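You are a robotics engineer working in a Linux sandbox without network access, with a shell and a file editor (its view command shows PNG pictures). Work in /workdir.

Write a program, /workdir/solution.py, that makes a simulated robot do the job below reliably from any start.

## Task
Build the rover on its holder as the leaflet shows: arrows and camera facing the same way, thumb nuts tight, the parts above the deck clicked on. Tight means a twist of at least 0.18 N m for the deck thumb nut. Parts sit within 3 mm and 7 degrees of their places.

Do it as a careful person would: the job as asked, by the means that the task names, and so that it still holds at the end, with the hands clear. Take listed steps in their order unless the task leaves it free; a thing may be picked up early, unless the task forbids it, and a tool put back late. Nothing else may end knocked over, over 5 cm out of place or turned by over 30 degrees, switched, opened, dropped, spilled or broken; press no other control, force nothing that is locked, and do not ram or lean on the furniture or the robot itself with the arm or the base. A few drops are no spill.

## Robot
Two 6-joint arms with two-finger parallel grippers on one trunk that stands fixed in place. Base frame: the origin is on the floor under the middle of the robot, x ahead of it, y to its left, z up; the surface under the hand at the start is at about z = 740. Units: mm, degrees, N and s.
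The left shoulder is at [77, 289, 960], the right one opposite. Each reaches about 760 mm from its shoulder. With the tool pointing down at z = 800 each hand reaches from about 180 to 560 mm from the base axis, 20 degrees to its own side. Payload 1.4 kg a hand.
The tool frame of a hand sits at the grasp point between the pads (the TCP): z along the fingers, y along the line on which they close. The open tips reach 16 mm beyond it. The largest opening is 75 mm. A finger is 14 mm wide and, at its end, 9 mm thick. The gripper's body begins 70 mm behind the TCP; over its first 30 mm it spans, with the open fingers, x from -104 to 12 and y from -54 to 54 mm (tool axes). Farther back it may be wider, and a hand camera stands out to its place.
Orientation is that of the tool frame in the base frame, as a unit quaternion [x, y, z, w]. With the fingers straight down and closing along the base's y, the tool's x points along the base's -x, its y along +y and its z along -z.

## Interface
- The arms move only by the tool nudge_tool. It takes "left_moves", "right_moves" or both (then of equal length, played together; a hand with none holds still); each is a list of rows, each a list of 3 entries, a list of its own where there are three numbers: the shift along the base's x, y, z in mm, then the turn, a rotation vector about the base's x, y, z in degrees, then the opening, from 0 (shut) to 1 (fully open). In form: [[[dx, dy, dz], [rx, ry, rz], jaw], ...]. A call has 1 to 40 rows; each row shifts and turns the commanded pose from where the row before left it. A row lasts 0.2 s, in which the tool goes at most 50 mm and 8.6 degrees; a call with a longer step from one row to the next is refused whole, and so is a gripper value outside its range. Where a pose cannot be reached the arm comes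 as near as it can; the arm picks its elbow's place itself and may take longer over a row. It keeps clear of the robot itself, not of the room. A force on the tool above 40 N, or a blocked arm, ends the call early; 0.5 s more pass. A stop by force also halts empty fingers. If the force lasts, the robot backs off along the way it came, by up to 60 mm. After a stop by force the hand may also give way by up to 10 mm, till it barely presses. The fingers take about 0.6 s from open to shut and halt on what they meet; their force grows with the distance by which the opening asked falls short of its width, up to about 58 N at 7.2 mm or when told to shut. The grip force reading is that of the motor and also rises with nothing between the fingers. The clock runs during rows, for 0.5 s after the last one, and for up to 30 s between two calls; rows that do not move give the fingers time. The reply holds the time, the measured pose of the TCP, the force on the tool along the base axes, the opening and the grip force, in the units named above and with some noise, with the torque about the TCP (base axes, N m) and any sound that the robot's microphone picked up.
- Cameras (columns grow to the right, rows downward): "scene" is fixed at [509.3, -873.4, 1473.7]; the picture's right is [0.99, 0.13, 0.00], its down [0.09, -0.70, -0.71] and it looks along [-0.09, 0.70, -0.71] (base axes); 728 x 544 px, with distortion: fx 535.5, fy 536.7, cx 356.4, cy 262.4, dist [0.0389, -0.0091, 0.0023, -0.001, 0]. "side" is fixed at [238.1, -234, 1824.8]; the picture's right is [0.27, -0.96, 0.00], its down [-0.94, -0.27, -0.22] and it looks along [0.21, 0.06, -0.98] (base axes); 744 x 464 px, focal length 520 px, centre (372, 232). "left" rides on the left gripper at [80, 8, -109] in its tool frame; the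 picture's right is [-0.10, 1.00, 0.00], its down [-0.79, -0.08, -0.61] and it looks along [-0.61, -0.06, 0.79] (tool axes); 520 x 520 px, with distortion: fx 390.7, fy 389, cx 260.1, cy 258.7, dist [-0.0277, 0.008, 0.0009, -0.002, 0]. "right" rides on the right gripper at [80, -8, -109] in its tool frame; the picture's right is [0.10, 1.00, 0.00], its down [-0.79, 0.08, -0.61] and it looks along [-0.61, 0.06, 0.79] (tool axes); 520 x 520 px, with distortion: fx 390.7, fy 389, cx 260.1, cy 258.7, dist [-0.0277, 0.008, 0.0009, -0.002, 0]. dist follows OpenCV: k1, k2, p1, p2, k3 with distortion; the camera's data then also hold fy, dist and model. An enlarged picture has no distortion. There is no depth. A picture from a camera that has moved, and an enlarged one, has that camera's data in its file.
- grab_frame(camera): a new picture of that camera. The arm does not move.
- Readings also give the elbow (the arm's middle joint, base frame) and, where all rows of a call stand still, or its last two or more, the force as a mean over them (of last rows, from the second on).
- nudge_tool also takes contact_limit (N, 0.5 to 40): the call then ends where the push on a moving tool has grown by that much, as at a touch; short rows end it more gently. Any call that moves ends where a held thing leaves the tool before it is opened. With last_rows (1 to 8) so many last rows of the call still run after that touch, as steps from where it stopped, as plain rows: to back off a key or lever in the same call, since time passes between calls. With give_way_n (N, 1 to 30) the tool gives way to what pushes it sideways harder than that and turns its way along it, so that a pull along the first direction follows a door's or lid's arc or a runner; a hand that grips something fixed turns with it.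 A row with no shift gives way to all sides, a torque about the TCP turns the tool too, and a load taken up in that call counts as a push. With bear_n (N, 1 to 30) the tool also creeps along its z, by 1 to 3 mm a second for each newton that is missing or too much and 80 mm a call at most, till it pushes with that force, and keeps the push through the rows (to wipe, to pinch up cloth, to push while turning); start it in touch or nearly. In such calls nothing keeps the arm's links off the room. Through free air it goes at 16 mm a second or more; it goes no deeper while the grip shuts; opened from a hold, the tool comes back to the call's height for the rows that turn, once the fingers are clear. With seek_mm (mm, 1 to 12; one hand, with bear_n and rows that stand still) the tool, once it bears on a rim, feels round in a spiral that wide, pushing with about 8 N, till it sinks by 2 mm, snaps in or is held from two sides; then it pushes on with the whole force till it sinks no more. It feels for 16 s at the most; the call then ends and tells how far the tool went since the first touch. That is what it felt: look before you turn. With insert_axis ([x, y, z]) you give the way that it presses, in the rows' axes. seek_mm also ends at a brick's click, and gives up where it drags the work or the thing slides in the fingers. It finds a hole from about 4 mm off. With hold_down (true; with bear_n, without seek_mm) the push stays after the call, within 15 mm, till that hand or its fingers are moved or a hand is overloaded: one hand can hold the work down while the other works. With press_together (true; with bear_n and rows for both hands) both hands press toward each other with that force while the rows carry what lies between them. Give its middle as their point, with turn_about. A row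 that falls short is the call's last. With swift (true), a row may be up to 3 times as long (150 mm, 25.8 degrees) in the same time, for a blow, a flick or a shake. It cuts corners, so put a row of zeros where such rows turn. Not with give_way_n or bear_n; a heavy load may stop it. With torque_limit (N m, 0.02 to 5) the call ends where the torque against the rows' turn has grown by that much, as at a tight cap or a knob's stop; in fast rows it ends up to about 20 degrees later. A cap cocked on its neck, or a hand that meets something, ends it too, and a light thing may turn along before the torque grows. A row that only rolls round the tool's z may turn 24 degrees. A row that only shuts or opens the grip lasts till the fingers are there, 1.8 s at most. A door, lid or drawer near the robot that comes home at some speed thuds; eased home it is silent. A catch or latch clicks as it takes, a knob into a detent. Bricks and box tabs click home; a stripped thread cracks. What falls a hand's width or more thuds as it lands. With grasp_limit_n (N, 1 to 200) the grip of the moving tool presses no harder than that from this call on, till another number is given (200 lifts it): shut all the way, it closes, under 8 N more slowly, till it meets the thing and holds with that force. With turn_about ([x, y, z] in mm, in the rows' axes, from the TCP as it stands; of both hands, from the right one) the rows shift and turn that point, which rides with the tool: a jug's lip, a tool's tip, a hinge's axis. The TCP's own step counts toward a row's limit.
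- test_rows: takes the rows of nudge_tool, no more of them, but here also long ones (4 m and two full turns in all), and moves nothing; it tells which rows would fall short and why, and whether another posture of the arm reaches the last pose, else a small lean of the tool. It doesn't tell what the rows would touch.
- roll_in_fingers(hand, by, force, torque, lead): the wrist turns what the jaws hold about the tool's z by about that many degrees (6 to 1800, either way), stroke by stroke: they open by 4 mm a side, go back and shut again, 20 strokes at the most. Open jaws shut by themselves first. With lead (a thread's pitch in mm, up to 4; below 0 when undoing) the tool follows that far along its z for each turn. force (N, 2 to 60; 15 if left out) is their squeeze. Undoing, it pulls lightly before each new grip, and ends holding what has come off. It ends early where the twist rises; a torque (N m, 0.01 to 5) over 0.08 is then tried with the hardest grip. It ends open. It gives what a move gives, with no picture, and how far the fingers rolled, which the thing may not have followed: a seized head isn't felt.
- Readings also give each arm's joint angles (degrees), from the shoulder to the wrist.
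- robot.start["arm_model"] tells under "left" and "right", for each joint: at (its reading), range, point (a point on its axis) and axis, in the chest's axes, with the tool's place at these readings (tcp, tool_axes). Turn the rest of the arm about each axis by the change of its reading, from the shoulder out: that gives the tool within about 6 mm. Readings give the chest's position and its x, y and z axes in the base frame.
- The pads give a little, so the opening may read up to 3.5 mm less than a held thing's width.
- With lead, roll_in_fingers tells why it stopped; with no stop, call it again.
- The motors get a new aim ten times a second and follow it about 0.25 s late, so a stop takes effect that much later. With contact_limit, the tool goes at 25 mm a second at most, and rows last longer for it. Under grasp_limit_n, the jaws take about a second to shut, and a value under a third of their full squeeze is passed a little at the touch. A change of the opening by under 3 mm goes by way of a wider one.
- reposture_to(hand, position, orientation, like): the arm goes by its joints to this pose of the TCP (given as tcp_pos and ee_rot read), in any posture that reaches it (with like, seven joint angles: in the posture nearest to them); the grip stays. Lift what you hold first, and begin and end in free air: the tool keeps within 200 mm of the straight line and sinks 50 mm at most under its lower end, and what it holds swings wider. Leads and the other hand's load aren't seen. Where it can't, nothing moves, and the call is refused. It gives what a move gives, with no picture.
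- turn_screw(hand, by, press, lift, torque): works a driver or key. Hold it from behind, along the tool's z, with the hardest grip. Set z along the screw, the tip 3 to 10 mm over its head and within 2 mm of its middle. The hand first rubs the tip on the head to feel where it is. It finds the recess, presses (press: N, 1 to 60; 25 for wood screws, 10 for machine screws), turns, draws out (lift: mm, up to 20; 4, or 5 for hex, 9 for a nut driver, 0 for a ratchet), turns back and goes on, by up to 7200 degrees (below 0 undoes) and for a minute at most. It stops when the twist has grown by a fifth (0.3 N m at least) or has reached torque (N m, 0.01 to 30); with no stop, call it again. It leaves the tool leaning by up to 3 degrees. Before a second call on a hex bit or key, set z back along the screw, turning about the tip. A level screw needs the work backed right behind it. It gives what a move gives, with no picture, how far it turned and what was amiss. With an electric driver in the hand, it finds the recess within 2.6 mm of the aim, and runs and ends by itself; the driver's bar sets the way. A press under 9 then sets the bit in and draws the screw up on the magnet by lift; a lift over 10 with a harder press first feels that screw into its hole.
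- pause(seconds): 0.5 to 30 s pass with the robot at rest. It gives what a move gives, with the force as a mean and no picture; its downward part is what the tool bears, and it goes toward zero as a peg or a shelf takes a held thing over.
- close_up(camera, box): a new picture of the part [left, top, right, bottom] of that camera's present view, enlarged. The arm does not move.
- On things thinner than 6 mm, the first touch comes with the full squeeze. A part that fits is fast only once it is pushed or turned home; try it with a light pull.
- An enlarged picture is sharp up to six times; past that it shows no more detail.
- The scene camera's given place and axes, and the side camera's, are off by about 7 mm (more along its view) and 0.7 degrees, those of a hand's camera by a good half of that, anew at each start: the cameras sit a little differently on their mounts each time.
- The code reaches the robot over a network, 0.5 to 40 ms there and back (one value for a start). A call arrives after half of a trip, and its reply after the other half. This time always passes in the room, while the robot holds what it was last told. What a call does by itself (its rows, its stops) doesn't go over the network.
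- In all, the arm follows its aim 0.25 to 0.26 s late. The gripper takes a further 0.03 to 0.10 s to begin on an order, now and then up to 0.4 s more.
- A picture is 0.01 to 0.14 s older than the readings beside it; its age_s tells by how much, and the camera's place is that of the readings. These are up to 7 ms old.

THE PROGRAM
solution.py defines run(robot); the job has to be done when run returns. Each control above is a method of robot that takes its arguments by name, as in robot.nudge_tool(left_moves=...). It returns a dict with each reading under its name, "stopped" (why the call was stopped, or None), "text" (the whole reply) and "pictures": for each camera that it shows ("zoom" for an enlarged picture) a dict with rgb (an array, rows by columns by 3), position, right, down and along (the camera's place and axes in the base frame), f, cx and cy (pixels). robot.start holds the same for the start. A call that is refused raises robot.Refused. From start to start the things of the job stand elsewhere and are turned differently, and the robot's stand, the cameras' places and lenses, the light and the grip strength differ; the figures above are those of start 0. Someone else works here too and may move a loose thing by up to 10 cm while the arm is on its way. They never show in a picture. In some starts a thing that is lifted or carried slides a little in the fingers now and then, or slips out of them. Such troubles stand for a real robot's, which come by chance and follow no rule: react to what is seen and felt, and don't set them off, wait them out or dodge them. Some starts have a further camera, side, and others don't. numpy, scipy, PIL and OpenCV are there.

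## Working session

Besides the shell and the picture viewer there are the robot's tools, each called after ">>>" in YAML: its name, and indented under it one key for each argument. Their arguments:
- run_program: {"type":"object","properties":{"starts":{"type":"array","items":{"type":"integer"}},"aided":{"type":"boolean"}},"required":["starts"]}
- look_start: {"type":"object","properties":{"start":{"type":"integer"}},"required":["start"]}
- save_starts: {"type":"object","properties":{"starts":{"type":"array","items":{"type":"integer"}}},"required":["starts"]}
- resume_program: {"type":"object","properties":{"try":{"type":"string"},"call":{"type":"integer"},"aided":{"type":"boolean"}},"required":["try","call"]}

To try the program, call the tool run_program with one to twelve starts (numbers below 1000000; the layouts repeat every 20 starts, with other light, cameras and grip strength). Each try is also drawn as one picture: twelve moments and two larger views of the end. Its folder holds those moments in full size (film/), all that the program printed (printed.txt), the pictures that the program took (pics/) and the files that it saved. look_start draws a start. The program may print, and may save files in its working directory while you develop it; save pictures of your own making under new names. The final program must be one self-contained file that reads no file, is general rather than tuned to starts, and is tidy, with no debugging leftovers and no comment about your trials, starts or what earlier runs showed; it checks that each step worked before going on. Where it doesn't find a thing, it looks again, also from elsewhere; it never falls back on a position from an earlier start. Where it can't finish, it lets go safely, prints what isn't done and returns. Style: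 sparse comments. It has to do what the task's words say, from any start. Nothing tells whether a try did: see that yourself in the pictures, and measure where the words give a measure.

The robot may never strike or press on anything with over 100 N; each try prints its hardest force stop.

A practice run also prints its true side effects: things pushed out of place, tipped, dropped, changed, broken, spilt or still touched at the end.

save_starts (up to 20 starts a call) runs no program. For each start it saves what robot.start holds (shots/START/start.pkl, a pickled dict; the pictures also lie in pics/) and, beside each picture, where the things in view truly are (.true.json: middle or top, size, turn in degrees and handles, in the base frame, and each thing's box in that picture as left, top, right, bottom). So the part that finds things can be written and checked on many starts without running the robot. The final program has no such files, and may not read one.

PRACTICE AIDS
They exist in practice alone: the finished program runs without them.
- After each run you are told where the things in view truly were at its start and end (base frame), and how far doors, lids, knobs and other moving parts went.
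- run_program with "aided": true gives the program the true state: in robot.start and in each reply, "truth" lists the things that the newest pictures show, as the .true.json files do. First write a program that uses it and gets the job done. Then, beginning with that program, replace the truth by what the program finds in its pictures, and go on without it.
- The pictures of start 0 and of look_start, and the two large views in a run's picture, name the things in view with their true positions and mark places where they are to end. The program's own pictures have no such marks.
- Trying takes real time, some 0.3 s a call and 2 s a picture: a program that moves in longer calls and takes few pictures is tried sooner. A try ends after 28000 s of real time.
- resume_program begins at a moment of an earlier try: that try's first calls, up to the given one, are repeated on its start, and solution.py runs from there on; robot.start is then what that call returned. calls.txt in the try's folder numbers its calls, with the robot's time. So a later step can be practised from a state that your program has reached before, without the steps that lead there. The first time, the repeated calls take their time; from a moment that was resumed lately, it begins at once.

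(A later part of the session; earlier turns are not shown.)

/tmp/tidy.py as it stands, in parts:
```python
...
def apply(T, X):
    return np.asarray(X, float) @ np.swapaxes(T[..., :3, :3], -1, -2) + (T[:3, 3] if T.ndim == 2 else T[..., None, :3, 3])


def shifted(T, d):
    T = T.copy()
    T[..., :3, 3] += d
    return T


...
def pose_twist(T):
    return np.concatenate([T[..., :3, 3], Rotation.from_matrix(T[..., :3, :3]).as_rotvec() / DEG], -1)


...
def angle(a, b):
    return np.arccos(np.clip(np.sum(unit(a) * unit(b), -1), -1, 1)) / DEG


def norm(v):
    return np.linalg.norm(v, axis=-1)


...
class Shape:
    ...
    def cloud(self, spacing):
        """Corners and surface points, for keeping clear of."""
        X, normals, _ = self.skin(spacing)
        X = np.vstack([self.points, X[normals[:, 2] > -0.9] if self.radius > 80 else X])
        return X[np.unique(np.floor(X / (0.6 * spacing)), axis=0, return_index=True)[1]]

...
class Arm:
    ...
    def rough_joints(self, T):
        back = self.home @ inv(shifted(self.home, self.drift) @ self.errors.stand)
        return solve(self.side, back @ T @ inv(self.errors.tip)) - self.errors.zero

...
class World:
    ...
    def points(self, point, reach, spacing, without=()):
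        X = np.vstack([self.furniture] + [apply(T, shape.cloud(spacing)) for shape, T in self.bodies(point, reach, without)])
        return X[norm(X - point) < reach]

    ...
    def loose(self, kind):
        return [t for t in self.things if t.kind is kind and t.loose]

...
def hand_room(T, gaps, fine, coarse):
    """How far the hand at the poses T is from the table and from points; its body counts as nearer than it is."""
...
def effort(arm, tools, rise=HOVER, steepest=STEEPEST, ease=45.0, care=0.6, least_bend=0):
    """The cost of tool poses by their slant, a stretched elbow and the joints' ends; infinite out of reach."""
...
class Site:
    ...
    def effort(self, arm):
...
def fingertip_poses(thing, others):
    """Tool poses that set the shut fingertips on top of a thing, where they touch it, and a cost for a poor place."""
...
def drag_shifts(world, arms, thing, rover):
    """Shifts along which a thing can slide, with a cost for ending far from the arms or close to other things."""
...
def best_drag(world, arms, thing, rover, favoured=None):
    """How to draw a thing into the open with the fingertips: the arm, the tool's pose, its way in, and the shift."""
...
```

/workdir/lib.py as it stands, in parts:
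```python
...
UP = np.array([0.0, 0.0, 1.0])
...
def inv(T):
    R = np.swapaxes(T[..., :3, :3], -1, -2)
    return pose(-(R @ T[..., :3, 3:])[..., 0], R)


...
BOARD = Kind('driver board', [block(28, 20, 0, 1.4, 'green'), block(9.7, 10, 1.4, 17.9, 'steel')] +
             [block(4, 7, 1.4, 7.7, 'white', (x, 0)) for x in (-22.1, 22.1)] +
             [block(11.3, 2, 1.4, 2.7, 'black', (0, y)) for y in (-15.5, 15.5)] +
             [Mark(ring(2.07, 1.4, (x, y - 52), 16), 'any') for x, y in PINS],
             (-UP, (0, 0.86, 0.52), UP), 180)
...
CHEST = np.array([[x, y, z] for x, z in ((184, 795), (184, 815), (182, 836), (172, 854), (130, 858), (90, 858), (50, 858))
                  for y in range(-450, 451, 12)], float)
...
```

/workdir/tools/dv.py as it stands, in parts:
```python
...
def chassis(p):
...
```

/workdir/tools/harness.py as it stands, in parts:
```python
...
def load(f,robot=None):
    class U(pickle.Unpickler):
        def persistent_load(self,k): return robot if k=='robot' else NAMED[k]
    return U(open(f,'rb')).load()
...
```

```bash
cd /workdir && cat src/25_parts.py src/45_world.py
```

```text
# ---------------------------------------------------------------- the kit

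X_AXIS, Y_AXIS = np.eye(3)[:2]
Z_TO_Y = pose(R=spin(0, -90))
PLATE = 4.0
CHASSIS_TOP = TABLE + 30
STUDS = [spin(2, way)[:, 0] * 87 for way in (270, 30, 150)]
STUD_TOP = 53.3
DECK_TOP = 44.0
MAST_PEG, BUTTON_PEG = (0, -4), (49.7, -22.3)
PINS = [(i * 22, 52 + j * 14) for i in (-1, 1) for j in (-1, 1)]


def plate(colour, arrow, thickness):
    """The six-sided plate of chassis and deck, its top at z = 0, its arrow pointing along -y."""
    rim = []
    for k in range(6):
        sides = spin(2, [90 + 60 * k, 150 + 60 * k])[:, :2, 0]
        corner = np.linalg.solve(sides, np.roll([95, 103], k) - 6.2)
        rim += list(corner + 6.2 * spin(2, np.linspace(90, 150, 4) + 60 * k)[:, :2, 0])
    return [Solid([[x, y, z] for x, y in rim for z in (0, -thickness)], colour),
            Mark([[-11, -arrow, 0.1], [11, -arrow, 0.1], [0, -arrow - 20, 0.1]], 'yellow')]


def pocket(T, hx, hy, height):
    walls = []
    for k, (a, b) in enumerate([(hx, hy), (hy, hx)] * 2):
        section = ((b, 0), (b + 2.65, 0), (b + 2.65, height), (b + 1.4, height), (b, height - 2.1))
        wall = Solid([[x, y, z] for x in (-a - 2.65, a + 2.65) for y, z in section], 'blue')
        walls.append(wall.moved(T @ flat(0, 0, 0, 90 * k)))
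    return walls


def peg(half, z0, z1, colour, at=(0, 0)):
    return Solid(np.vstack([square(half, half, z0, at), square(half, half, z1 - 2.4, at),
                            square(half - 1.2, half - 1.2, z1, at)]), colour)


def drive_pieces():
    def axle(y):
        return pose((-11, y, 12.45)) @ Z_TO_Y

    roller = lathe([(2.9, -8.5), (4.5, -3), (4.5, 3), (2.9, 8.5)], 'black', edges='outline', n=10)
    roller = roller.moved(pose((23.15, 0, 0), spin(0, 90)))
    spoke = block(4.7, 2.7, -2.9, 2.9, 'white', (20.7, 0), edges='outline')
    pieces = [block(22.4, 17.4, 0, 24.7, 'black', round_=1.5),
              lathe([(3.7, 17.4), (3.7, 27.8)], 'yellow', edges='walls', n=12).moved(axle(0)),
              lathe([(18.45, 27.8), (18.45, 46.9)], 'white', n=24).moved(axle(0))]
    for k in range(12):
        row = axle(32.9 if k % 2 else 42.9) @ flat(0, 0, 0, 30 * k)
        pieces += [roller.moved(row), spoke.moved(row @ flat(0, 0, 0, 30))]
    return pieces


def finger(side, gap):
    levels = ((15.4, -7.3, 2.75, 0.2, 2.5), (-11.2, -28.4, 7.6, 0.7, 4), (-58.5, -78, 27.1, 5.3, 10))
    cuts = [[[x, side * (gap / 2 + y), z] for x, y in ((6.8, 0), (6.8, front), (back, inner), (back, outer))]
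            for z, back, front, inner, outer in levels]
    return [Solid(cuts[k] + cuts[k + 1], 'black', 'walls') for k in (0, 1)]


@functools.lru_cache(maxsize=None)
def hand_shape(gap):
    """What a hand's camera sees of that hand."""
    body = block(58, max(54, gap / 2 + 27), -100, -55, 'black', (-46, 0), edges='none')
    return Shape(finger(-1, gap) + finger(1, gap) + [body])


FINGER = Shape([Solid([[x, y, z] for z, back, thickness in ((16, -7, 9), (-58.5, -78, 27))
                       for x in (back, 7) for y in (0, thickness)], 'black')])
BODY = Shape([block(58, 54, -100, -58, 'black', (-46, 0)), lathe([(38, -100), (38, -205)], 'black', (-44, 0), n=8),
              block(40, 14, -116, -100, 'black', (25, 0)),
              block(11, 19, -22, 3, 'black').moved(pose((80, 0, -109), spin(1, -37.6)))])


class Kind:
    """A sort of thing: its shape, its ways down at rest (the easiest to right first), and turns that leave it same or alike."""

    def __init__(self, name, pieces, downs=(-UP,), period=360, alike=0, two_ended=False):
        self.name, self.shape, self.period, self.alike = name, Shape(pieces), period, alike
        self.colour = pieces[0].colour
        self.downs = unit(downs)
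        self.twins = pose(R=spin(2, np.arange(0, 360, period or 15)))
        if two_ended:
            self.twins = np.vstack([self.twins, self.twins @ pose(2 * self.shape.centre, spin(0, 180))])

    def posture(self, T):
        """The number of the way down that is nearest to a pose."""
        return int(np.argmax(((T @ self.twins)[:, 2, :3] @ -self.downs.T).max(0)))

    def resting(self, down, x=0.0, y=0.0, yaw=0.0):
        """Its pose with its middle over a place on the table."""
        lean = np.cross(down, -UP)
        axis = unit(lean) if norm(lean) > 1e-6 else X_AXIS
        R = spin(2, yaw) @ Rotation.from_rotvec(axis * angle(down, -UP) * DEG).as_matrix()
        middle = R @ self.shape.centre
        return pose((x - middle[0], y - middle[1], TABLE - (self.shape.points @ R[2]).min()), R)


CHASSIS = Kind('chassis', plate('blue', 48, 5) + pocket(flat(0, -3.9, 0), 34, 17, 8) +
               [wall for k in range(3) for wall in pocket(flat(0, 0, 0, 120 * k) @ flat(0, 72.2, 0), 23.2, 18.3, 7.6)] +
               [lathe([(3, 0), (3, STUD_TOP - 3), (2.2, STUD_TOP)], 'steel', at[:2], n=16) for at in STUDS] +
               [Mark(ring(3.5, 0, (x, 30)), 'any') for x in (-52.5, 52.5)], alike=60)
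DECK = Kind('deck', plate('white', 40, PLATE) + [Mark(ring(3.5, 0, at[:2]), 'any') for at in STUDS] +
            [peg(8, 0, 23, 'white', MAST_PEG), peg(4.5, 0, 10, 'white', BUTTON_PEG)] +
            [lathe([(3.55, 0), (3.55, 4)], 'yellow', at, n=16) for at in PINS] +
            [lathe([(1.6, 4), (1.6, 9.5), (0.9, 11)], 'yellow', at, n=12) for at in PINS], alike=60)
BATTERY = Kind('battery', [block(33, 16, 0, 24, 'green', round_=2.4), Mark(square(25.3, 11.2, 24.05), 'white')],
               (-UP, Y_AXIS, X_AXIS, UP), 180)
DRIVE = Kind('wheel drive', drive_pieces(),
             ((0, -0.33, -0.94), -Y_AXIS, (0.99, 0.1, 0), (-0.94, -0.33, 0), (0, -0.33, 0.94), Y_AXIS))
SPACER = Kind('spacer', [lathe([(8, 0), (8, 40)], 'yellow'), Mark(ring(3.55, 40), 'any'), Mark(ring(3.55, 0), 'any', -UP)],
              (-UP, X_AXIS), 0, two_ended=True)
NUT = Kind('thumb nut', [lathe([(13.6, 3.1), (13.6, 13.65), (12.85, 14.4)], 'black', edges='outline'),
                         lathe([(8, 0), (8, 3.1)], 'black', edges='none', n=12),
                         Mark(ring(4.75, 14.45), 'yellow'), Mark(ring(3.05, 14.45), 'any')], (-UP, X_AXIS, UP), 0)
BUTTON = Kind('stop button', [lathe([(14.6, 0), (14.6, 15.9)], 'yellow'),
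                              lathe([(15.3, 20.3), (15.3, 26.1), (12.9, 28.3), (6.1, 30.1), (1, 30.5)], 'red', edges='outline')],
              (-UP, X_AXIS, UP), 0)
BOARD = Kind('driver board', [block(28, 20, 0, 1.4, 'green'), block(9.7, 10, 1.4, 17.9, 'steel')] +
             [block(4, 7, 1.4, 7.7, 'white', (x, 0)) for x in (-22.1, 22.1)] +
             [block(11.3, 2, 1.4, 2.7, 'black', (0, y)) for y in (-15.5, 15.5)] +
             [Mark(ring(2.07, 1.4, (x, y - 52), 16), 'any') for x, y in PINS],
             (-UP, (0, 0.86, 0.52), UP), 180)
MAST = Kind('mast', [block(17, 17, 0, 30, 'grey', round_=2.9), block(8, 8, 28, 86.2, 'grey', round_=1.3),
                     peg(4.5, 86.2, 95.2, 'grey')], (-UP, X_AXIS, (0.98, 0, 0.19)), 90)
CAMERA = Kind('camera', [block(12.6, 12.6, 0, 16.8, 'black', round_=2), block(17, 8, 16.8, 46, 'black', (0, 2.4), 2),
                         lathe([(7, -13.5), (7, -5.6)], 'black', n=20).moved(pose((0, 0, 31.6)) @ Z_TO_Y)],
              (-UP, X_AXIS, -X_AXIS, -Y_AXIS, (0, 1, 0.07), UP), alike=180)
REST = Kind('wheel rest', [block(115, 20, 0, 20, 'wood')], period=180)
KIT = {BATTERY: 1, DRIVE: 3, SPACER: 3, NUT: 3, BUTTON: 1, BOARD: 1, MAST: 1, CAMERA: 1}
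WEIGHTS = {BATTERY: 1.0, DRIVE: 0.9, DECK: 1.2, MAST: 0.4, CAMERA: 0.3}

# Where each part can be pinched: the point, the axis along which the fingers close, the width, and a cost.
PINCHES = {
    BATTERY: [((0, 0, 18), Y_AXIS, 32, 0), ((0, 0, 12), Y_AXIS, 32, 0.1), ((0, 0, 18), X_AXIS, 66, 1.5),
              ((0, 0, 12), UP, 24, 0.2)],
    DRIVE: [((0, 7, 17.5), X_AXIS, 44.8, 0), ((0, -3, 17.5), X_AXIS, 44.8, 0.3), ((-11, 14.8, 17.5), Y_AXIS, 64.5, 0.7),
            ((-11, 37.9, 14), X_AXIS, 55, 1.0), ((4, 5, 12.35), UP, 24.7, 0.2)],
    SPACER: [((0, 0, 29), Y_AXIS, 16, 0), ((0, 0, 20), Y_AXIS, 16, 0.15), ((0, 0, 35), Y_AXIS, 16, 0.5)],
    DECK: [((*MAST_PEG, 11.5), X_AXIS, 16, 0), ((*MAST_PEG, 11.5), Y_AXIS, 16, 0)],
    NUT: [((0, 0, 10.5), Y_AXIS, 27.5, 0), ((0, 0, 4.5), Y_AXIS, 27.5, 0.6)],
    BUTTON: [((0, 0, 11), Y_AXIS, 29.6, 0), ((0, 0, 16), Y_AXIS, 29.6, 0.4), ((0, 0, 25), Y_AXIS, 30, 1.2)],
    BOARD: [((0, 0, 12.5), Y_AXIS, 20, 0), ((0, 0, 15), Y_AXIS, 20, 0.3), ((0, 0, 14), X_AXIS, 19.4, 0.4)],
    MAST: [((0, 0, 66), Y_AXIS, 16, 0), ((0, 0, 50), Y_AXIS, 16, 0.1), ((0, 0, 20), Y_AXIS, 34, 0.3)],
    CAMERA: [((0, 2.4, 30), X_AXIS, 34, 0), ((0, -1.5, 31.6), Y_AXIS, 23.9, 0.5)],
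}


# ---------------------------------------------------------------- the world

CHEST = np.array([[x, y, z] for x, z in ((184, 795), (184, 815), (182, 836), (172, 854), (130, 858), (90, 858), (50, 858))
                  for y in range(-450, 451, 12)], float)


class Thing:
    def __init__(self, kind, T):
        self.kind, self.shape, self.T = kind, kind.shape, T
        self.loose = kind in PINCHES
        self.failures, self.misses = [], 0

    def fail(self, tool):
        """Note a pose of the tool at which taking it failed."""
        self.failures.append(tool)
        self.misses += 1

    @property
    def middle(self):
        return apply(self.T, self.shape.centre)


class World:
    """The things found so far, the points on the furniture, and a map of the table."""

    def __init__(self):
        self.things, self.furniture, self.doubts = [], CHEST, []
        self.fixtures = np.zeros(GRID.shape[:2], bool)
        self.open_table = np.zeros(GRID.shape[:2])

    def add(self, kind, fit):
        self.things.append(Thing(kind, fit.T))
        return self.things[-1]

    def changed(self, without, extra):
        """A copy with some things taken away and others added."""
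        world = copy.copy(self)
        world.things = [t for t in self.things if t not in without] + extra
        return world

    def near(self, point, reach, without=()):
        return [t for t in self.things if t not in without and norm(t.middle - point) < reach + t.shape.radius]

    def bodies(self, point=np.zeros(3), reach=np.inf, without=()):
        return [(t.shape, t.T) for t in self.near(point, reach, without)]

    def points(self, point, reach, spacing, without=()):
        X = np.vstack([self.furniture] + [apply(T, shape.cloud(spacing)) for shape, T in self.bodies(point, reach, without)])
        return X[norm(X - point) < reach]

    def chart(self, views):
        """Take the table's extent and the large things on it from the views; those rise toward their far side."""
        table = Map(views, self.bodies())
        self.fixtures = table.fixtures()
        points = [CHEST] + [ring(76, TABLE + z, t.T[:2, 3], 90) for t in self.things if t.kind is CHASSIS for z in (3, 10)]
        for patch in regions(self.fixtures, 2000):
            xy = GRID[::4, ::4][patch[::4, ::4]]
            tops = np.minimum(70 + 1.73 * (norm(xy) - norm(xy).min()), 260)
            rim = ~(cv2.erode(patch.astype(np.uint8), disc(14)) > 0)[::4, ::4][patch[::4, ::4]]
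            points += [np.c_[xy, TABLE + tops], np.c_[xy, TABLE + tops / 2][rim], np.c_[xy, TABLE + 8 + 0 * tops][rim]]
        self.furniture = np.vstack(points)
        aloof = np.all([norm(GRID - t.T[:2, 3]) > 175 for t in self.things if t.kind in (CHASSIS, DECK)], 0)
        self.open_table = CELL * distance_transform_edt(table.table & ~self.fixtures & ~(table.gaps() & aloof))

    def find_plate(self, views, kind):
        height = CHASSIS_TOP if kind is CHASSIS else TABLE + PLATE
        for place in Map(views, self.bodies(), height).plates(kind.colour):
            for view in best_views(views, np.r_[place, height], 90)[:2]:
                fit = search(view, kind, place, 25, self.bodies())
                if fit.found > 0.4 and fit.match > 0.75:
                    return self.add(kind, fit)
        return None

    def find_rest(self, views):
        """The wooden bar: its line comes from its edges, its place along that from its colour."""
        table = Map(views, self.bodies(), TABLE + 16)
        strips = cv2.morphologyEx(np.uint8(table.share['beech'] > 0.3), cv2.MORPH_CLOSE, disc(9))
        for strip in regions(strips * (self.open_table > 20), 1500)[:1]:
            place = GRID[strip].mean(0)
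            fits = [search(view, REST, place, 35, self.bodies()) for view in best_views(views, np.r_[place, TABLE], 70)[:3]]
            if fits:
                poses = max(fits, key=lambda fit: fit.found * fit.seen).T @ pose(np.outer(np.arange(-90, 91, 3), X_AXIS))
                top = [[x, y, 20] for x in range(-114, 115, 3) for y in (-10, 0, 10)]
                beech = on_map(np.where(table.count > 0, table.share['beech'] - 0.25 * table.share['wood'], 0), apply(poses, top))
                self.things.append(Thing(REST, poses[np.argmax(beech.sum(1))]))

    def parts(self):
        return [(t.shape, t.T) for t in self.things if t.kind is not REST]

    def loose(self, kind):
        return [t for t in self.things if t.kind is kind and t.loose]

    def refit(self, view, thing, span):
        """Correct a thing's pose if the view shows it within span mm of where it was; gives the Fit."""
        others = self.bodies(thing.middle, 110, [thing])
        fit = settle(view, thing.kind, slide(view, thing.shape, [grounded(thing.kind, thing.T)], span, others)[0], others)
        if thing.kind is DECK and thing.loose:
            fit = right_way_round(view, thing.kind, fit, others)
        say('refit', thing.kind.name, pose_twist(inv(thing.T) @ fit.T), fit.found, fit.match, fit.seen, view=view, item=(thing.shape, fit.T))
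        if confirming(fit):
            thing.T = fit.T
        return fit

    def review(self, view, things, fallen=()):
        """Correct the things that the view shows, add new ones, and forget those whose place is bare or taken by another."""
        unsure = {}
        for thing in things:
            if view.inside(view.project(thing.middle), 10) and not confirming(self.refit(view, thing, 10)) and thing.loose:
                fit = Fit(view, thing.shape, thing.T, self.bodies(thing.middle, 110, [thing]))
                if fit.seen > 0.6 and thing.kind is not DECK or fit.seen > 0.3 and fit.wooden > 0.8:
                    unsure[thing] = fit
        self.things = [t for t in self.things if t not in unsure]
        self.notice([view], fallen)
        for thing, fit in unsure.items():
            if fit.wooden < 0.7 and not any(norm(t.middle - thing.middle) < 22 for t in self.things):
                self.things.append(thing)
            else:
                say('gone', thing.kind.name, thing.middle)

    def notice(self, views, fallen=()):
        """Add the parts that the views show in unexplained places; what stays unexplained becomes a doubt."""
        doubts = []
        for _ in range(2):
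            earlier, doubts = doubts, []
            table = Map(views, self.parts(), TABLE + 12)
            for spot in table.spots(self.open_table > 12):
                if any(norm(spot[0] - other[0]) < 3 for other in earlier) or not self.identify(views, *spot, fallen):
                    doubts.append(spot)
        self.doubts = [spot for spot in self.doubts if not on_map(table.count, spot[0])] + doubts

    def notice_aloft(self, view, kind, plate):
        """Add a part of this kind that has fallen on a plate of the rover."""
        top = plate.T[2, 3]
        others = [(t.shape, t.T) for t in self.things if t.middle[2] > top and t is not plate]
        share = Map([view], others, top + 10).share[kind.colour]
        for patch in regions((share > 0.5) & (norm(GRID - plate.T[:2, 3]) < 125), 70)[:4]:
            place, span = GRID[patch].mean(0), 12 + kind.shape.radius / 2
            fits = [search(view, kind, place, span, others, True, top + lift) for lift in (2, 22)]
            fit = max(fits, key=lambda f: f.score)
            say('aloft', kind.name, fit.T[:3, 3], fit.T[2, :3], fit.found, fit.match, fit.seen, view=view, item=(kind.shape, fit.T))
            middle = apply(fit.T, kind.shape.centre)
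            clear = convincing(fit) and fit.found > (0.8 if kind is NUT else 0.66) and angle(view.T[:3, 3] - middle, UP) < 45
            if clear and norm(middle[:2] - plate.T[:2, 3]) < 125 and not self.occupied(middle, [plate]):
                return self.add(kind, fit)
        return None

    def occupied(self, point, without=()):
        return any(t.shape.gap(apply(inv(t.T), [point]))[0] < 3 for t in self.near(point, 5, without) if t.kind is not REST)

    def identify(self, views, place, area, colours, fallen):
        point = np.r_[place, TABLE + 12]
        near = self.bodies(point, 110, [t for t in self.things if t.kind is REST])
        if self.occupied(point):
            return False
        kinds = [kind for kind in KIT if colours[kind.colour] + colours['red'] * (kind is BUTTON) > 0.12
                 and area > 0.15 * kind.shape.radius ** 2]
        for view in best_views(views, point, 30, near)[:1] if kinds else ():
            fits = {kind: search(view, kind, place, 12 + np.sqrt(area) / 2, near, kind in fallen) for kind in kinds}
            kind = max(fits, key=lambda k: gain(fits[k]))
            unlikely = kind is NUT and abs(fits[kind].T[2, 2]) < 0.7 and fits[kind].found < 0.8
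            if convincing(fits[kind]) and not unlikely and not self.occupied(apply(fits[kind].T, kind.shape.centre)):
                say('noticed', kind.name, fits[kind].T[:3, 3], fits[kind].T[2, :3], fits[kind].found, fits[kind].match, view=view, item=(kind.shape, fits[kind].T))
                return self.add(kind, fits[kind])
        return False
```

```bash
cd /workdir && cat > /tmp/d1.py <<'E'
from harness import *
job=load('runs/042_start218/ck85.pkl'); w=job.world
th=w.loose(BOARD)[0]; print(th.middle, pose_twist(th.T)[3:], job.chassis.T[:3,3], len(th.failures))
for t in w.near(th.middle,120): print(t.kind.name,t.middle)
shifts,outcomes=drag_shifts(w,job.arms,th,job.chassis.T); print(len(shifts)); print(np.c_[shifts,outcomes][np.argsort(outcomes)][:10])
fine,coarse=w.points(th.middle,190,5,[th]),w.points(th.middle,460,12,[th])
near=np.vstack([fine[norm(fine-th.middle)<110],apply(th.T,th.shape.cloud(4))])
tools,spots,pressing=fingertip_poses(th,fine)
u,idx=np.unique(spots,axis=0,return_index=True)
for arm in job.arms:
    e=effort(arm,tools,22,ease=60); ok=np.isfinite(e); print(arm.name,ok.sum())
    if not ok.any(): continue
    rooms=np.full(len(tools),-9.); ii=np.nonzero(ok)[0]
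    for s in np.array_split(ii,1+len(ii)//200): rooms[s]=hand_room(shifted(tools[s],4.5*UP),0,near,coarse)
    for sp,i in zip(u,idx):
        m=(norm(spots-sp)<.01)&ok&(rooms>2.5)
        print(apply(inv(th.T),sp).round(1),sp.round(0),round(pressing[i],2),m.sum(), e[m].min().round(2) if m.any() else '', rooms[m].max().round(1) if m.any() else '', arm.rough_joints(tools[m][np.argmin(e[m])]).round() if m.any() else '')
print(best_drag(w,job.arms,th,job.chassis.T))
E
./py /tmp/d1.py; sed -n 383,390p runs/042_start218/say.txt | cut -c1-200; S=520 ./py tools/zs.py 218:79 218:81 218:83 218:85
```

```text
[ 308.74 -206.12  749.32] [ -1.92  -1.84 103.98] [ 394.32 -168.86  770.  ] 1
chassis [ 390.32 -168.87  794.15]
driver board [ 308.74 -206.12  749.32]
31
[[ 20.71 -77.27   0.     3.15]
 [ -0.   -80.     0.     3.21]
 [-20.71 -77.27   0.     3.35]
 [-40.   -69.28   0.     3.49]
 [-25.   -43.3    0.     3.97]
 [-12.94 -48.3    0.     4.07]
 [-35.36 -35.36   0.     4.1 ]
 [ -0.   -50.     0.     5.82]
 [-40.    69.28   0.     5.85]
 [ 40.   -69.28   0.     6.41]]
left 4757
[24.6 19.7  1.4] [ 284. -187.  741.] 3.05 0   
[21.9 19.2  1.4] [ 285. -189.  741.] 2.88 0   
[13.1 19.2  1.4] [ 287. -198.  741.] 2.79 0   
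[12.9 15.   1.4] [ 291. -197.  741.] 2.81 0   
[ 6.2 14.5  2.7] [ 293. -204.  742.] 3.29 0   
[ 1.1 14.8  2.7] [ 294. -209.  742.] 3.25 0   
[-19.4  17.1   1.4] [ 297. -229.  741.] 2.72 0   
[-24.2  16.6   1.4] [ 299. -234.  741.] 1.9 0   
[-26.5  13.1   1.4] [ 303. -235.  741.] 2.39 0   
[-5.5  5.2 17.9] [ 305. -213.  758.] 2.94 0   
[ 1.5  1.2 17.9] [ 307. -205.  758.] 3.01 0   
[ 3.8 -1.4 17.9] [ 309. -202.  758.] 2.92 0   
[-8.4  0.8 17.9] [ 310. -215.  758.] 3.26 0   
[-5.1 -2.6 17.9] [ 312. -210.  758.] 2.9 0   
[11.7 -7.3  1.4] [ 313. -193.  742.] 3.18 0   
[ 2.5 -7.2 17.9] [ 315. -202.  759.] 3.06 0   
[-2.8 -6.9 17.9] [ 316. -207.  759.] 3.06 0   
[ 4.  -9.7 17.9] [ 317. -200.  759.] 3.25 0   
[  5.7 -13.3   1.4] [ 321. -197.  742.] 3.26 0   
[  4.  -13.7   2.7] [ 321. -199.  744.] 3.25 0   
[-12.7  -9.7   1.4] [ 322. -216.  742.] 3.22 0   
[  1.7 -13.5   1.4] [ 322. -201.  742.] 3.23 0   
[ -5.4 -13.1   1.4] [ 323. -208.  742.] 3.25 0   
[ -2.4 -14.9   2.7] [ 324. -205.  744.] 3.28 0   
right 14836
[24.6 19.7  1.4] [ 284. -187.  741.] 3.05 0   
[21.9 19.2  1.4] [ 285. -189.  741.] 2.88 0   
[13.1 19.2  1.4] [ 287. -198.  741.] 2.79 0   
[12.9 15.   1.4] [ 291. -197.  741.] 2.81 0   
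[ 6.2 14.5  2.7] [ 293. -204.  742.] 3.29 0   
[ 1.1 14.8  2.7] [ 294. -209.  742.] 3.25 0   
[-19.4  17.1   1.4] [ 297. -229.  741.] 2.72 0   
[-24.2  16.6   1.4] [ 299. -234.  741.] 1.9 0   
[-26.5  13.1   1.4] [ 303. -235.  741.] 2.39 0   
[-5.5  5.2 17.9] [ 305. -213.  758.] 2.94 0   
[ 1.5  1.2 17.9] [ 307. -205.  758.] 3.01 0   
[ 3.8 -1.4 17.9] [ 309. -202.  758.] 2.92 0   
[-8.4  0.8 17.9] [ 310. -215.  758.] 3.26 0   
[-5.1 -2.6 17.9] [ 312. -210.  758.] 2.9 0   
[11.7 -7.3  1.4] [ 313. -193.  742.] 3.18 0   
[ 2.5 -7.2 17.9] [ 315. -202.  759.] 3.06 0   
[-2.8 -6.9 17.9] [ 316. -207.  759.] 3.06 0   
[ 4.  -9.7 17.9] [ 317. -200.  759.] 3.25 0   
[  5.7 -13.3   1.4] [ 321. -197.  742.] 3.26 0   
[  4.  -13.7   2.7] [ 321. -199.  744.] 3.25 0   
[-12.7  -9.7   1.4] [ 322. -216.  742.] 3.22 0   
[  1.7 -13.5   1.4] [ 322. -201.  742.] 3.23 0   
[ -5.4 -13.1   1.4] [ 323. -208.  742.] 3.25 0   
[ -2.4 -14.9   2.7] [ 324. -205.  744.] 3.28 0   
None
653 nudge_tool TEXT heard: snap
653 eased 1.20
657 == drag driver board [308.7 -206.1 749.3] right [-14.7 23.6 159.2 -21.5 39.4 -63.0] [-0.0 -80.0 0.0] 1502.50
660 base [-1.1 -0.7 -0.6 0.1 -0.7 0.0] 0.47 0.73
660 refit driver board [3.8 -2.7 1.5 0.9 -0.2 0.2] 0.66 0.70 0.86
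660 FAILED Traceback (most recent call last):
  File "/workdir/lib.py", line 2659, in attempt
    action()
```

View /workdir/v/a.png

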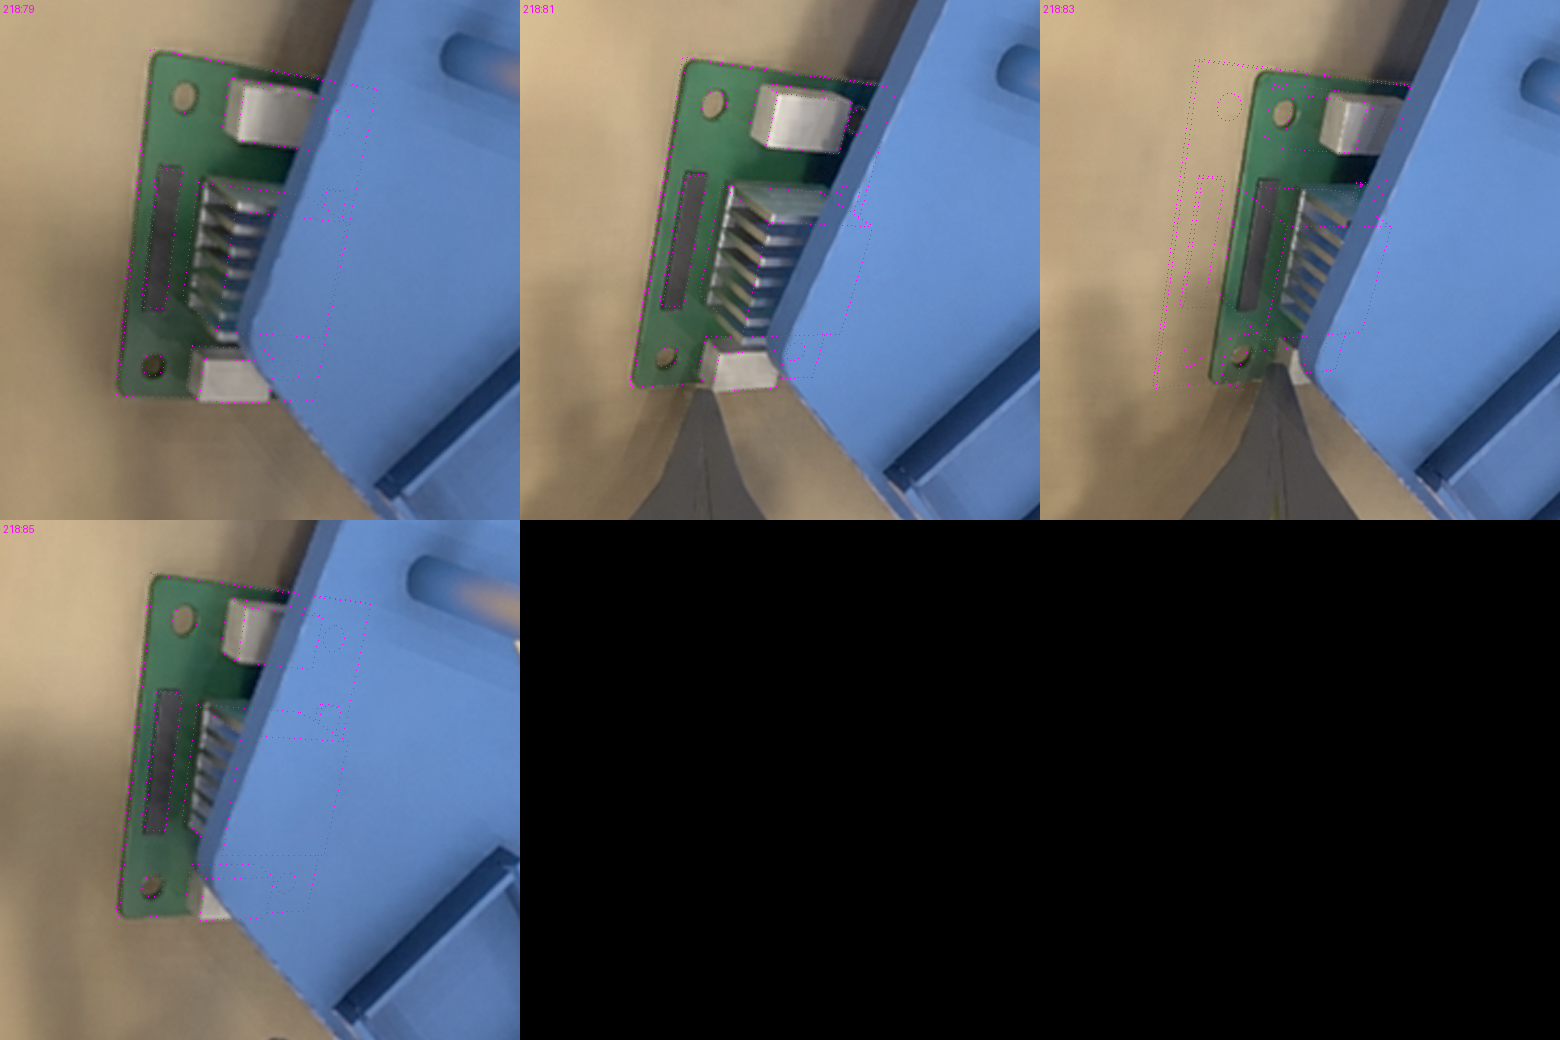

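```bash
cd /workdir && cat > /tmp/d1.py <<'E'
from harness import *
job=load('runs/042_start218/ck85.pkl'); w=job.world
th=w.loose(BOARD)[0]
fine,coarse=w.points(th.middle,190,5,[th]),w.points(th.middle,460,12,[th])
near=np.vstack([fine[norm(fine-th.middle)<110],apply(th.T,th.shape.cloud(4))])
tools,spots,pressing=fingertip_poses(th,fine)
arm=job.arms[1] if job.arms[1].name=='right' else job.arms[0]
e=effort(arm,tools,22,ease=60); ok=np.isfinite(e)
far=np.array([[0,0,0.]])
for sp in np.unique(spots,axis=0)[:9]:
    m=np.nonzero((norm(spots-sp)<.01)&ok)[0]; T=shifted(tools[m],4.5*UP)
    a=hand_room(T,0,near,far); b=hand_room(T,0,far,coarse); c=hand_room(T,0,fine,far); d=hand_room(T,0,apply(th.T,th.shape.cloud(4)),far)
    k=np.argmax(np.minimum(a,b))
    print(apply(inv(th.T),sp).round(1),len(m),'fingers',a.max().round(1),'others',c.max().round(1),'own',d.max().round(1),'body',b.max().round(1),'both',np.minimum(a,b).max().round(1),angle(T[k,:3,2],-UP).round(),T[k,:3,2].round(2),arm.rough_joints(T[k]).round())
print(len(w.furniture),len(CHEST)); F=w.furniture[len(CHEST):]; print(F[norm(F-th.middle)<150][::20])
E
./py /tmp/d1.py
```

```text
[24.6 19.7  1.4] 621 fingers 1.0 others 1.0 own 5.4 body 5.4 both 0.0 12.0 [ 0.21  0.   -0.98] [ 16.  13. 153.   3.  93. 108.]
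[21.9 19.2  1.4] 624 fingers 0.0 others 0.0 own 5.4 body 5.4 both 0.0 12.0 [ 0.21  0.   -0.98] [ 15.  13. 153.   3.  92. 108.]
[13.1 19.2  1.4] 622 fingers 0.0 others 0.0 own 4.0 body 5.4 both 0.0 12.0 [ 0.21  0.   -0.98] [ 13.  13. 153.   3.  92. 105.]
[12.9 15.   1.4] 623 fingers 0.0 others 0.0 own 1.0 body 5.6 both 0.0 12.0 [ 0.21  0.   -0.98] [ 13.  14. 152.   3.  92. 105.]
[ 6.2 14.5  2.7] 625 fingers 0.0 others 0.0 own 0.0 body 7.0 both 0.0 12.0 [ 0.21  0.   -0.98] [ 12.  16. 147.   7.  92.  74.]
[ 1.1 14.8  2.7] 623 fingers 0.0 others 0.0 own 0.0 body 7.0 both 0.0 12.0 [ 0.21  0.   -0.98] [ 10.  16. 147.   7.  92.  73.]
[-19.4  17.1   1.4] 620 fingers 1.0 others 1.0 own 5.6 body 5.7 both 0.0 12.0 [ 0.21  0.   -0.98] [  9.  18. 143.   8.  91.  42.]
[-24.2  16.6   1.4] 618 fingers 2.0 others 3.0 own 5.8 body 5.8 both 1.4 12.0 [-0.2  -0.07 -0.98] [  5.  25. 132.  35.  93. 108.]
[-26.5  13.1   1.4] 615 fingers 1.0 others 2.0 own 4.1 body 5.9 both 1.0 12.0 [-0.2  -0.07 -0.98] [  4.  25. 131.  36.  93. 107.]
1812 532
[[ 407.52  -93.99  743.  ]
 [ 322.88 -142.86  743.  ]
 [ 356.31 -234.7   743.  ]
 [ 452.55 -217.73  743.  ]
 [ 327.19 -133.17  750.  ]
 [ 347.51 -228.77  750.  ]
 [ 445.19 -225.36  750.  ]]
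```

```bash
cd /workdir && for f in runs/03[5-9]*/say.txt runs/04*/say.txt; do awk -v f=$(basename $(dirname $f)) '/== drag/{d=$0} / pressed \[/{p=$0; sub(/^[0-9]+ == drag /,"",d); printf "%s %s | %s", f, d, p; getline; print " |", ($2=="dragged"? $0:"-")}' $f; done | sed 's/pressed//; s/dragged//; s/_start/:/' | sed -E 's/\] [0-9]+\.[0-9]+ \|/] |/; s/\.[0-9]( |\])/\1/g' | grep -v "^041" | cut -c1-170
```

```text
035:101 battery [405 157 752] left [21 31 113 30 99 92] [24 6 0] | 64  [-1 0 2] | 65  [25 5 2] [24 6 0]
035:101 thumb nut [509 21 746] left [33 60 64 47 81 -105] [-35 35 0] | 90  [2 -1 4] | 91  [-83 56 -9] [-69 40 0]
035:101 driver board [589 -286 748] right [-0 67 47 55 97 86] [-77 -20 0] | 102  [1 0 3] | 103  [-83 -17 4] [-77 -20 0]
035:105 battery [584 347 752] left [13 61 77 21 146 1] [-69 40 0] | 64  [2 2 3] | 65  [-76 46 4] [-69 40 0]
035:105 thumb nut [444 375 746] left [1 37 157 -62 127 85] [-12 21 0] | 73  [9 -1 5] | 74  [-15 16 -8] [-12 21 0]
035:105 driver board [598 -247 748] right [-3 48 106 -21 52 -55] [-56 -56 0] | 83  [6 1 2] | 84  [-50 -58 3] [-56 -56 0]
035:106 driver board [609 -168 748] right [7 60 61 41 85 77] [-20 -77 0] | 71  [5 0 4] | 72  [-19 -78 4] [-20 -77 0]
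035:106 wheel drive [654 -34 763] right [20 59 59 27 89 90] [-40 -69 0] | 79  [4 2 5] | 80  [-62 -82 -26] [-40 -69 0]
035:107 wheel drive [760 124 761] left [13 76 46 6 103 67] [-56 56 0] | 67  [2 -1 2] | 68  [-54 54 4] [-56 56 0]
035:107 wheel drive [704 182 762] left [12 66 58 20 113 85] [-6 24 0] | 75  [5 -1 3] | 76  [-1 24 3] [-6 24 0]
035:110 thumb nut [770 159 746] left [11 92 29 1 99 94] [-20 77 0] | 74  [1 -0 4] | 75  [-18 77 7] [-20 77 0]
035:110 thumb nut [751 236 748] left [7 82 38 10 80 -68] [-80 0 0] | 93  [3 0 3] | 94  [-82 0 -7] [-80 0 0]
035:111 driver board [340 -159 749] right [12 36 115 41 81 86] [-40 -69 0] | 67  [2 -0 1] | 68  [-37 -70 0] [-40 -69 0]
035:111 driver board [299 -227 748] right [10 33 115 47 96 65] [-0 -50 0] | 75  [3 1 2] | 76  [5 -51 2] [-0 -50 0]
035:112 driver board [560 -91 748] right [19 64 55 47 89 85] [-0 -80 0] | 66  [-1 2 2] | 67  [19 -76 2] [20 -77 0]
035:112 driver board [580 -171 749] right [10 61 63 43 88 106] [-12 -21 0] | 74  [2 -1 2] | 75  [-11 -21 2] [-12 -21 0]
035:118 driver board [296 -210 748] right [12 8 166 -18 103 92] [-0 -80 0] | 67  [-0 1 0] | 68  [4 -80 1] [-0 -80 0]
035:118 driver board [308 -288 748] right [-1 20 133 20 79 -28] [-40 -69 0] | 75  [0 -1 2] | 76  [-42 -72 3] [-40 -69 0]
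036:124 battery [675 173 752] left [17 63 59 25 89 -96] [-80 0 0] | 99  [4 0 1] | 100  [-75 -20 0] [-77 -20 0]
036:124 battery [578 158 756] left [14 58 62 46 98 89] [-69 40 0] | 128  [1 -2 3] | 129  [-75 35 3] [-69 40 0]
036:124 battery [497 195 757] left [14 45 84 39 101 49] [25 0 0] | 137  [1 0 1] | 138  [31 -1 1] [25 0 0]
036:124 battery [527 192 756] left [15 55 66 47 101 20] [-24 6 0] | 147  [-1 0 1] | 148  [-29 5 2] [-24 6 0]
036:124 battery [501 197 750] left [13 43 90 35 101 77] [24 -6 0] | 156  [2 2 2] | 157  [34 0 2] [25 0 0]
036:124 battery [531 196 756] left [12 49 78 41 101 77] [-25 0 0] | 165  [-0 -0 1] | 166  [-30 2 1] [-25 0 0]
036:124 battery [500 199 756] left [24 43 92 34 102 -90] [24 -6 0] | 185  [0 2 -1] | 186  [29 -1 -1] [25 0 0]
036:124 battery [528 192 756] left [23 49 82 39 102 -91] [-24 6 0] | 209  [0 0 -1] | 210  [-27 7 -1] [-24 6 0]
036:124 battery [497 201 751] left [13 51 75 53 103 79] [24 -6 0] | 219  [-2 -1 1] | 220  [25 -13 1] [21 -12 0]
036:124 battery [529 193 756] left [14 52 71 44 101 49] [-24 6 0] | 228  [-0 -1 1] | 229  [-30 4 2] [-24 6 0]
036:124 battery [498 198 757] left [17 45 85 34 95 -17] [24 -6 0] | 238  [0 0 1] | 239  [29 -7 2] [24 -6 0]
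036:124 battery [528 190 755] left [21 56 66 47 102 -33] [-24 6 0] | 247  [-2 -1 1] | 248  [-30 5 2] [-24 6 0]
036:124 battery [500 199 754] left [23 47 85 38 102 -62] [24 -6 0] | 256  [-3 -0 2] | 257  [23 -9 3] [24 -6 0]
036:124 driver board [241 -445 752] right [-35 25 131 35 89 -26] [25 0 0] | 1098  [0 -0 1] | 1099  [27 -0 1] [25 0 0]
036:124 mast [333 -78 755] left [59 44 88 38 81 -94] [-20 -77 0] | 1477  [16 -14 28] | 1478  [21 -104 33] [-0 -80 0]
036:129 wheel drive [509 307 774] left [-1 45 79 47 96 38] [17 17 0] | 185  [1 0 2] | 186  [20 17 1] [17 17 0]
036:129 wheel drive [529 325 775] left [-6 42 85 43 96 94] [-6 24 0] | 194  [4 -3 3] | 195  [-3 20 2] [-6 24 0]
036:129 wheel drive [526 345 775] left [-8 41 86 42 95 91] [-6 24 0] | 203  [4 -0 2] | 204  [-4 25 2] [-6 24 0]
036:129 wheel drive [520 368 776] left [-11 40 87 41 95 88] [-6 24 0] | 213  [5 -1 3] | 214  [-5 19 2] [-6 24 0]
036:129 wheel drive [516 386 776] left [-14 40 87 41 94 86] [-6 24 0] | 222  [1 -3 2] | 223  [-6 22 2] [-6 24 0]
036:129 wheel drive [513 410 776] left [-12 50 70 49 95 -1] [-6 24 0] | 231  [0 0 2] | 232  [-6 24 2] [-6 24 0]
036:129 wheel drive [507 434 776] left [-10 45 80 44 95 -60] [-6 24 0] | 241  [1 0 1] | 242  [-6 28 1] [-6 24 0]
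036:129 wheel drive [500 457 777] left [-23 41 86 41 93 76] [-12 21 0] | 250  [3 1 2] | 251  [-4 36 0] [-6 24 0]
036:129 thumb nut [508 97 745] left [26 58 67 51 78 -102] [-17 17 0] | 841  [-2 0 1] | 842  [-31 57 -13] [-12 48 0]
036:129 thumb nut [500 101 748] left [22 56 70 48 99 92] [-21 12 0] | 850  [-2 1 1] | 851  [-14 28 0] [-12 21 0]
036:129 thumb nut [500 113 747] left [23 59 65 44 94 23] [-12 21 0] | 860  [-1 -1 1] | 861  [-7 23 2] [-6 24 0]
036:129 thumb nut [494 131 748] left [28 53 78 37 95 -61] [-6 24 0] | 869  [-0 -1 -0] | 870  [-3 25 0] [0 25 0]
036:129 thumb nut [492 145 751] left [20 53 75 40 93 20] [6 24 0] | 878  [0 -0 1] | 879  [-7 -24 0] [-6 -24 0]
036:129 thumb nut [488 128 747] left [21 54 73 40 94 22] [-12 21 0] | 888  [-0 -0 2] | 889  [-15 22 2] [-12 21 0]
036:129 thumb nut [470 149 747] left [26 58 69 52 101 -32] [-6 -24 0] | 897  [-1 -0 1] | 898  [29 10 -3] [24 6 0]
036:129 thumb nut [419 1 749] left [35 50 81 36 92 76] [-40 69 0] | 1066  [-0 -0 6] | 1067  [-63 86 -8] [-40 69 0]
036:134 thumb nut [280 -94 745] right [49 35 113 38 97 -47] [-20 77 0] | 601  [-0 1 2] | 602  [-1 92 -5] [0 80 0]
037:147 wheel drive [765 123 761] left [13 74 54 0 103 97] [-69 40 0] | 169  [1 -3 1] | 170  [-68 35 2] [-69 40 0]
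037:150 thumb nut [766 160 746] left [10 87 38 -2 98 94] [-12 -48 0] | 527  [1 0 -1] | 528  [-9 -14 -0] [-12 -21 0]
037:150 thumb nut [761 145 746] left [13 88 37 -1 100 95] [-20 77 0] | 536  [-0 -1 -1] | 537  [-20 40 -14] [-12 48 0]
037:151 driver board [339 -163 749] right [16 38 110 49 90 90] [-20 -77 0] | 70  [0 -0 1] | 71  [-19 -81 0] [-20 -77 0]
037:152 spacer [517 25 743] left [26 59 67 41 91 95] [-69 40 0] | 498  [6 -6 2] | 499  [-75 41 -8] [-69 40 0]
037:153 wheel drive [615 -111 761] right [18 59 67 28 101 107] [-12 -48 0] | 145  [4 1 1] | 146  [4 -46 1] [-0 -50 0]
037:157 thumb nut [425 -20 747] right [36 54 71 47 79 -29] [-56 56 0] | 67  [-1 1 3] | 68  [-95 11 -9] [-77 20 0]
037:157 wheel drive [646 144 768] left [14 61 63 29 97 103] [-77 20 0] | 171  [3 -2 0] | 172  [-79 12 3] [-77 20 0]
037:157 thumb nut [638 -25 747] left [28 72 54 11 96 96] [-77 20 0] | 593  [4 1 1] | 594  [-72 25 2] [-77 20 0]
037:157 thumb nut [408 -15 747] right [45 48 87 34 99 -71] [-20 77 0] | 749  [-12 -18 57] | 750  [-38 64 43] [-20 77 0]
037:157 thumb nut [413 -15 752] left [38 50 81 36 94 78] [-40 69 0] | 765  [0 -0 28] | 766  [-62 86 10] [-40 69 0]
037:157 thumb nut [417 -17 746] right [46 50 84 39 101 -80] [-40 69 0] | 778  [-1 -0 15] | 779  [-69 57 2] [-56 56 0]
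037:157 thumb nut [412 -17 747] left [29 51 125 -53 64 74] [-40 69 0] | 796  [0 -0 2] | 797  [-62 62 -10] [-56 56 0]
037:158 driver board [299 -207 748] right [7 32 123 36 91 50] [20 -77 0] | 78  [-1 0 1] | 79  [20 -81 0] [20 -77 0]
037:159 driver board [610 -18 748] left [28 67 54 28 95 96] [-77 20 0] | 73  [2 -1 1] | 74  [-77 20 2] [-77 20 0]
038:163 thumb nut [268 155 752] left [46 24 131 24 101 -36] [69 -40 0] | 446  [-0 -0 2] | 447  [75 -47 -2] [69 -40 0]
038:166 driver board [615 -167 748] right [8 59 64 39 90 98] [-20 -77 0] | 106  [1 0 0] | 107  [-20 -77 0] [-20 -77 0]
038:166 thumb nut [349 -133 747] left [56 48 96 15 75 -109] [-20 77 0] | 612  [12 -38 52] | 613  [-19 60 26] [-20 77 0]
038:166 thumb nut [347 -140 747] left [59 59 68 47 81 -109] [-20 77 0] | 641  [2 -7 3] | 642  [-30 84 -10] [-20 77 0]
038:166 wheel drive [475 -276 787] right [2 23 110 31 81 -96] [-0 -80 0] | 1470  [-2 -3 -0] | 1471  [-16 -85 -11] [-0 -80 0]
038:166 driver board [593 -243 749] right [-8 67 55 61 61 99] [-40 -69 0] | 1532  [2 -3 -0] | 1533  [-40 -70 -0] [-40 -69 0]
038:170 thumb nut [773 155 747] left [10 88 38 -2 99 94] [-80 0 0] | 545  [1 -0 -2] | 546  [-88 1 -15] [-80 0 0]
038:170 thumb nut [714 157 747] left [14 78 44 9 101 38] [-56 56 0] | 576  [2 0 0] | 577  [-68 59 -17] [-56 56 0]
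038:172 driver board [560 -91 748] right [20 62 59 46 94 106] [20 -77 0] | 67  [0 -0 1] | 68  [23 -81 1] [20 -77 0]
038:177 thumb nut [422 -10 752] right [41 45 90 32 87 -73] [-20 77 0] | 543  [3 5 -1] | 544  [-29 81 -14] [-20 77 0]
038:177 thumb nut [427 -17 747] left [28 48 121 -47 63 44] [-69 40 0] | 565  [0 1 4] | 566  [-87 52 -13] [-69 40 0]
039:186 driver board [615 -164 751] right [8 60 60 42 90 98] [-20 -77 0] | 125  [1 0 2] | 126  [-0 -85 2] [-0 -80 0]
039:186 wheel drive [565 -141 798] right [11 36 99 8 59 -69] [40 69 0] | 1033  [8 -5 9] | -
039:186 wheel drive [563 -137 799] right [23 49 69 44 89 -87] [0 80 0] | 1041  [5 -5 9] | -
039:186 wheel drive [564 -135 798] right [9 43 84 29 49 -94] [56 56 0] | 1050  [7 -2 8] | -
039:186 wheel drive [564 -131 799] right [17 38 90 24 70 -98] [56 56 0] | 1063  [7 -5 8] | -
039:186 thumb nut [487 46 799] left [34 50 72 50 85 -94] [-77 -20 0] | 1340  [0 0 -2] | 1341  [-87 -17 -16] [-77 -20 0]
039:187 wheel drive [770 118 758] left [13 79 45 5 104 98] [-77 20 0] | 188  [4 -3 7] | 189  [-69 38 0] [-69 40 0]
039:191 driver board [340 -162 748] right [16 30 121 28 63 -48] [-20 -77 0] | 74  [1 1 1] | 75  [-17 -77 -0] [-20 -77 0]
039:192 driver board [561 -93 748] right [20 62 60 46 94 105] [20 -77 0] | 67  [0 0 2] | 68  [21 -79 2] [20 -77 0]
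040:184 driver board [243 -446 751] right [-29 2 157 8 89 -69] [77 -20 0] | 705  [0 -0 1] | 706  [72 -24 2] [77 -20 0]
040:190 thumb nut [778 148 747] left [11 88 36 -2 99 94] [-80 0 0] | 514  [0 -2 -1] | 515  [-87 2 -15] [-80 0 0]
040:193 camera [365 -18 761] left [21 70 58 65 27 -17] [-56 56 0] | 917  [2 -0 -4] | 918  [-42 77 -22] [-40 69 0]
040:193 camera [415 -15 747] right [45 51 81 37 89 -103] [-56 56 0] | 1078  [-0 1 -3] | 1079  [-69 56 -19] [-56 56 0]
040:193 camera [378 -13 756] left [40 57 66 63 94 81] [-25 43 0] | 1094  [0 -4 5] | 1095  [-21 73 7] [-20 77 0]
040:206 driver board [621 -166 752] right [7 59 63 40 85 108] [-20 -77 0] | 131  [2 -1 2] | 132  [-18 -76 3] [-20 -77 0]
042:207 wheel drive [771 117 759] left [14 78 45 5 104 98] [-77 20 0] | 175  [1 -1 1] | 176  [-68 35 1] [-69 40 0]
042:211 driver board [344 -163 748] right [16 38 110 49 90 90] [-20 -77 0] | 103  [0 0 2] | 104  [-17 -77 1] [-20 -77 0]
042:218 driver board [301 -208 749] right [-6 16 163 -25 77 69] [20 -77 0] | 83  [8 0 2] | -
042:219 driver board [611 -15 748] left [25 68 54 28 84 106] [-56 56 0] | 649  [3 -1 0] | 650  [-57 50 2] [-56 56 0]
042:290 thumb nut [776 153 746] left [10 91 32 -1 98 94] [-77 -20 0] | 555  [0 0 -3] | 556  [-89 0 -17] [-80 0 0]
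042:290 thumb nut [723 153 748] left [11 79 42 12 67 -79] [-56 56 0] | 574  [3 -0 -0] | 575  [-65 62 -8] [-56 56 0]
```

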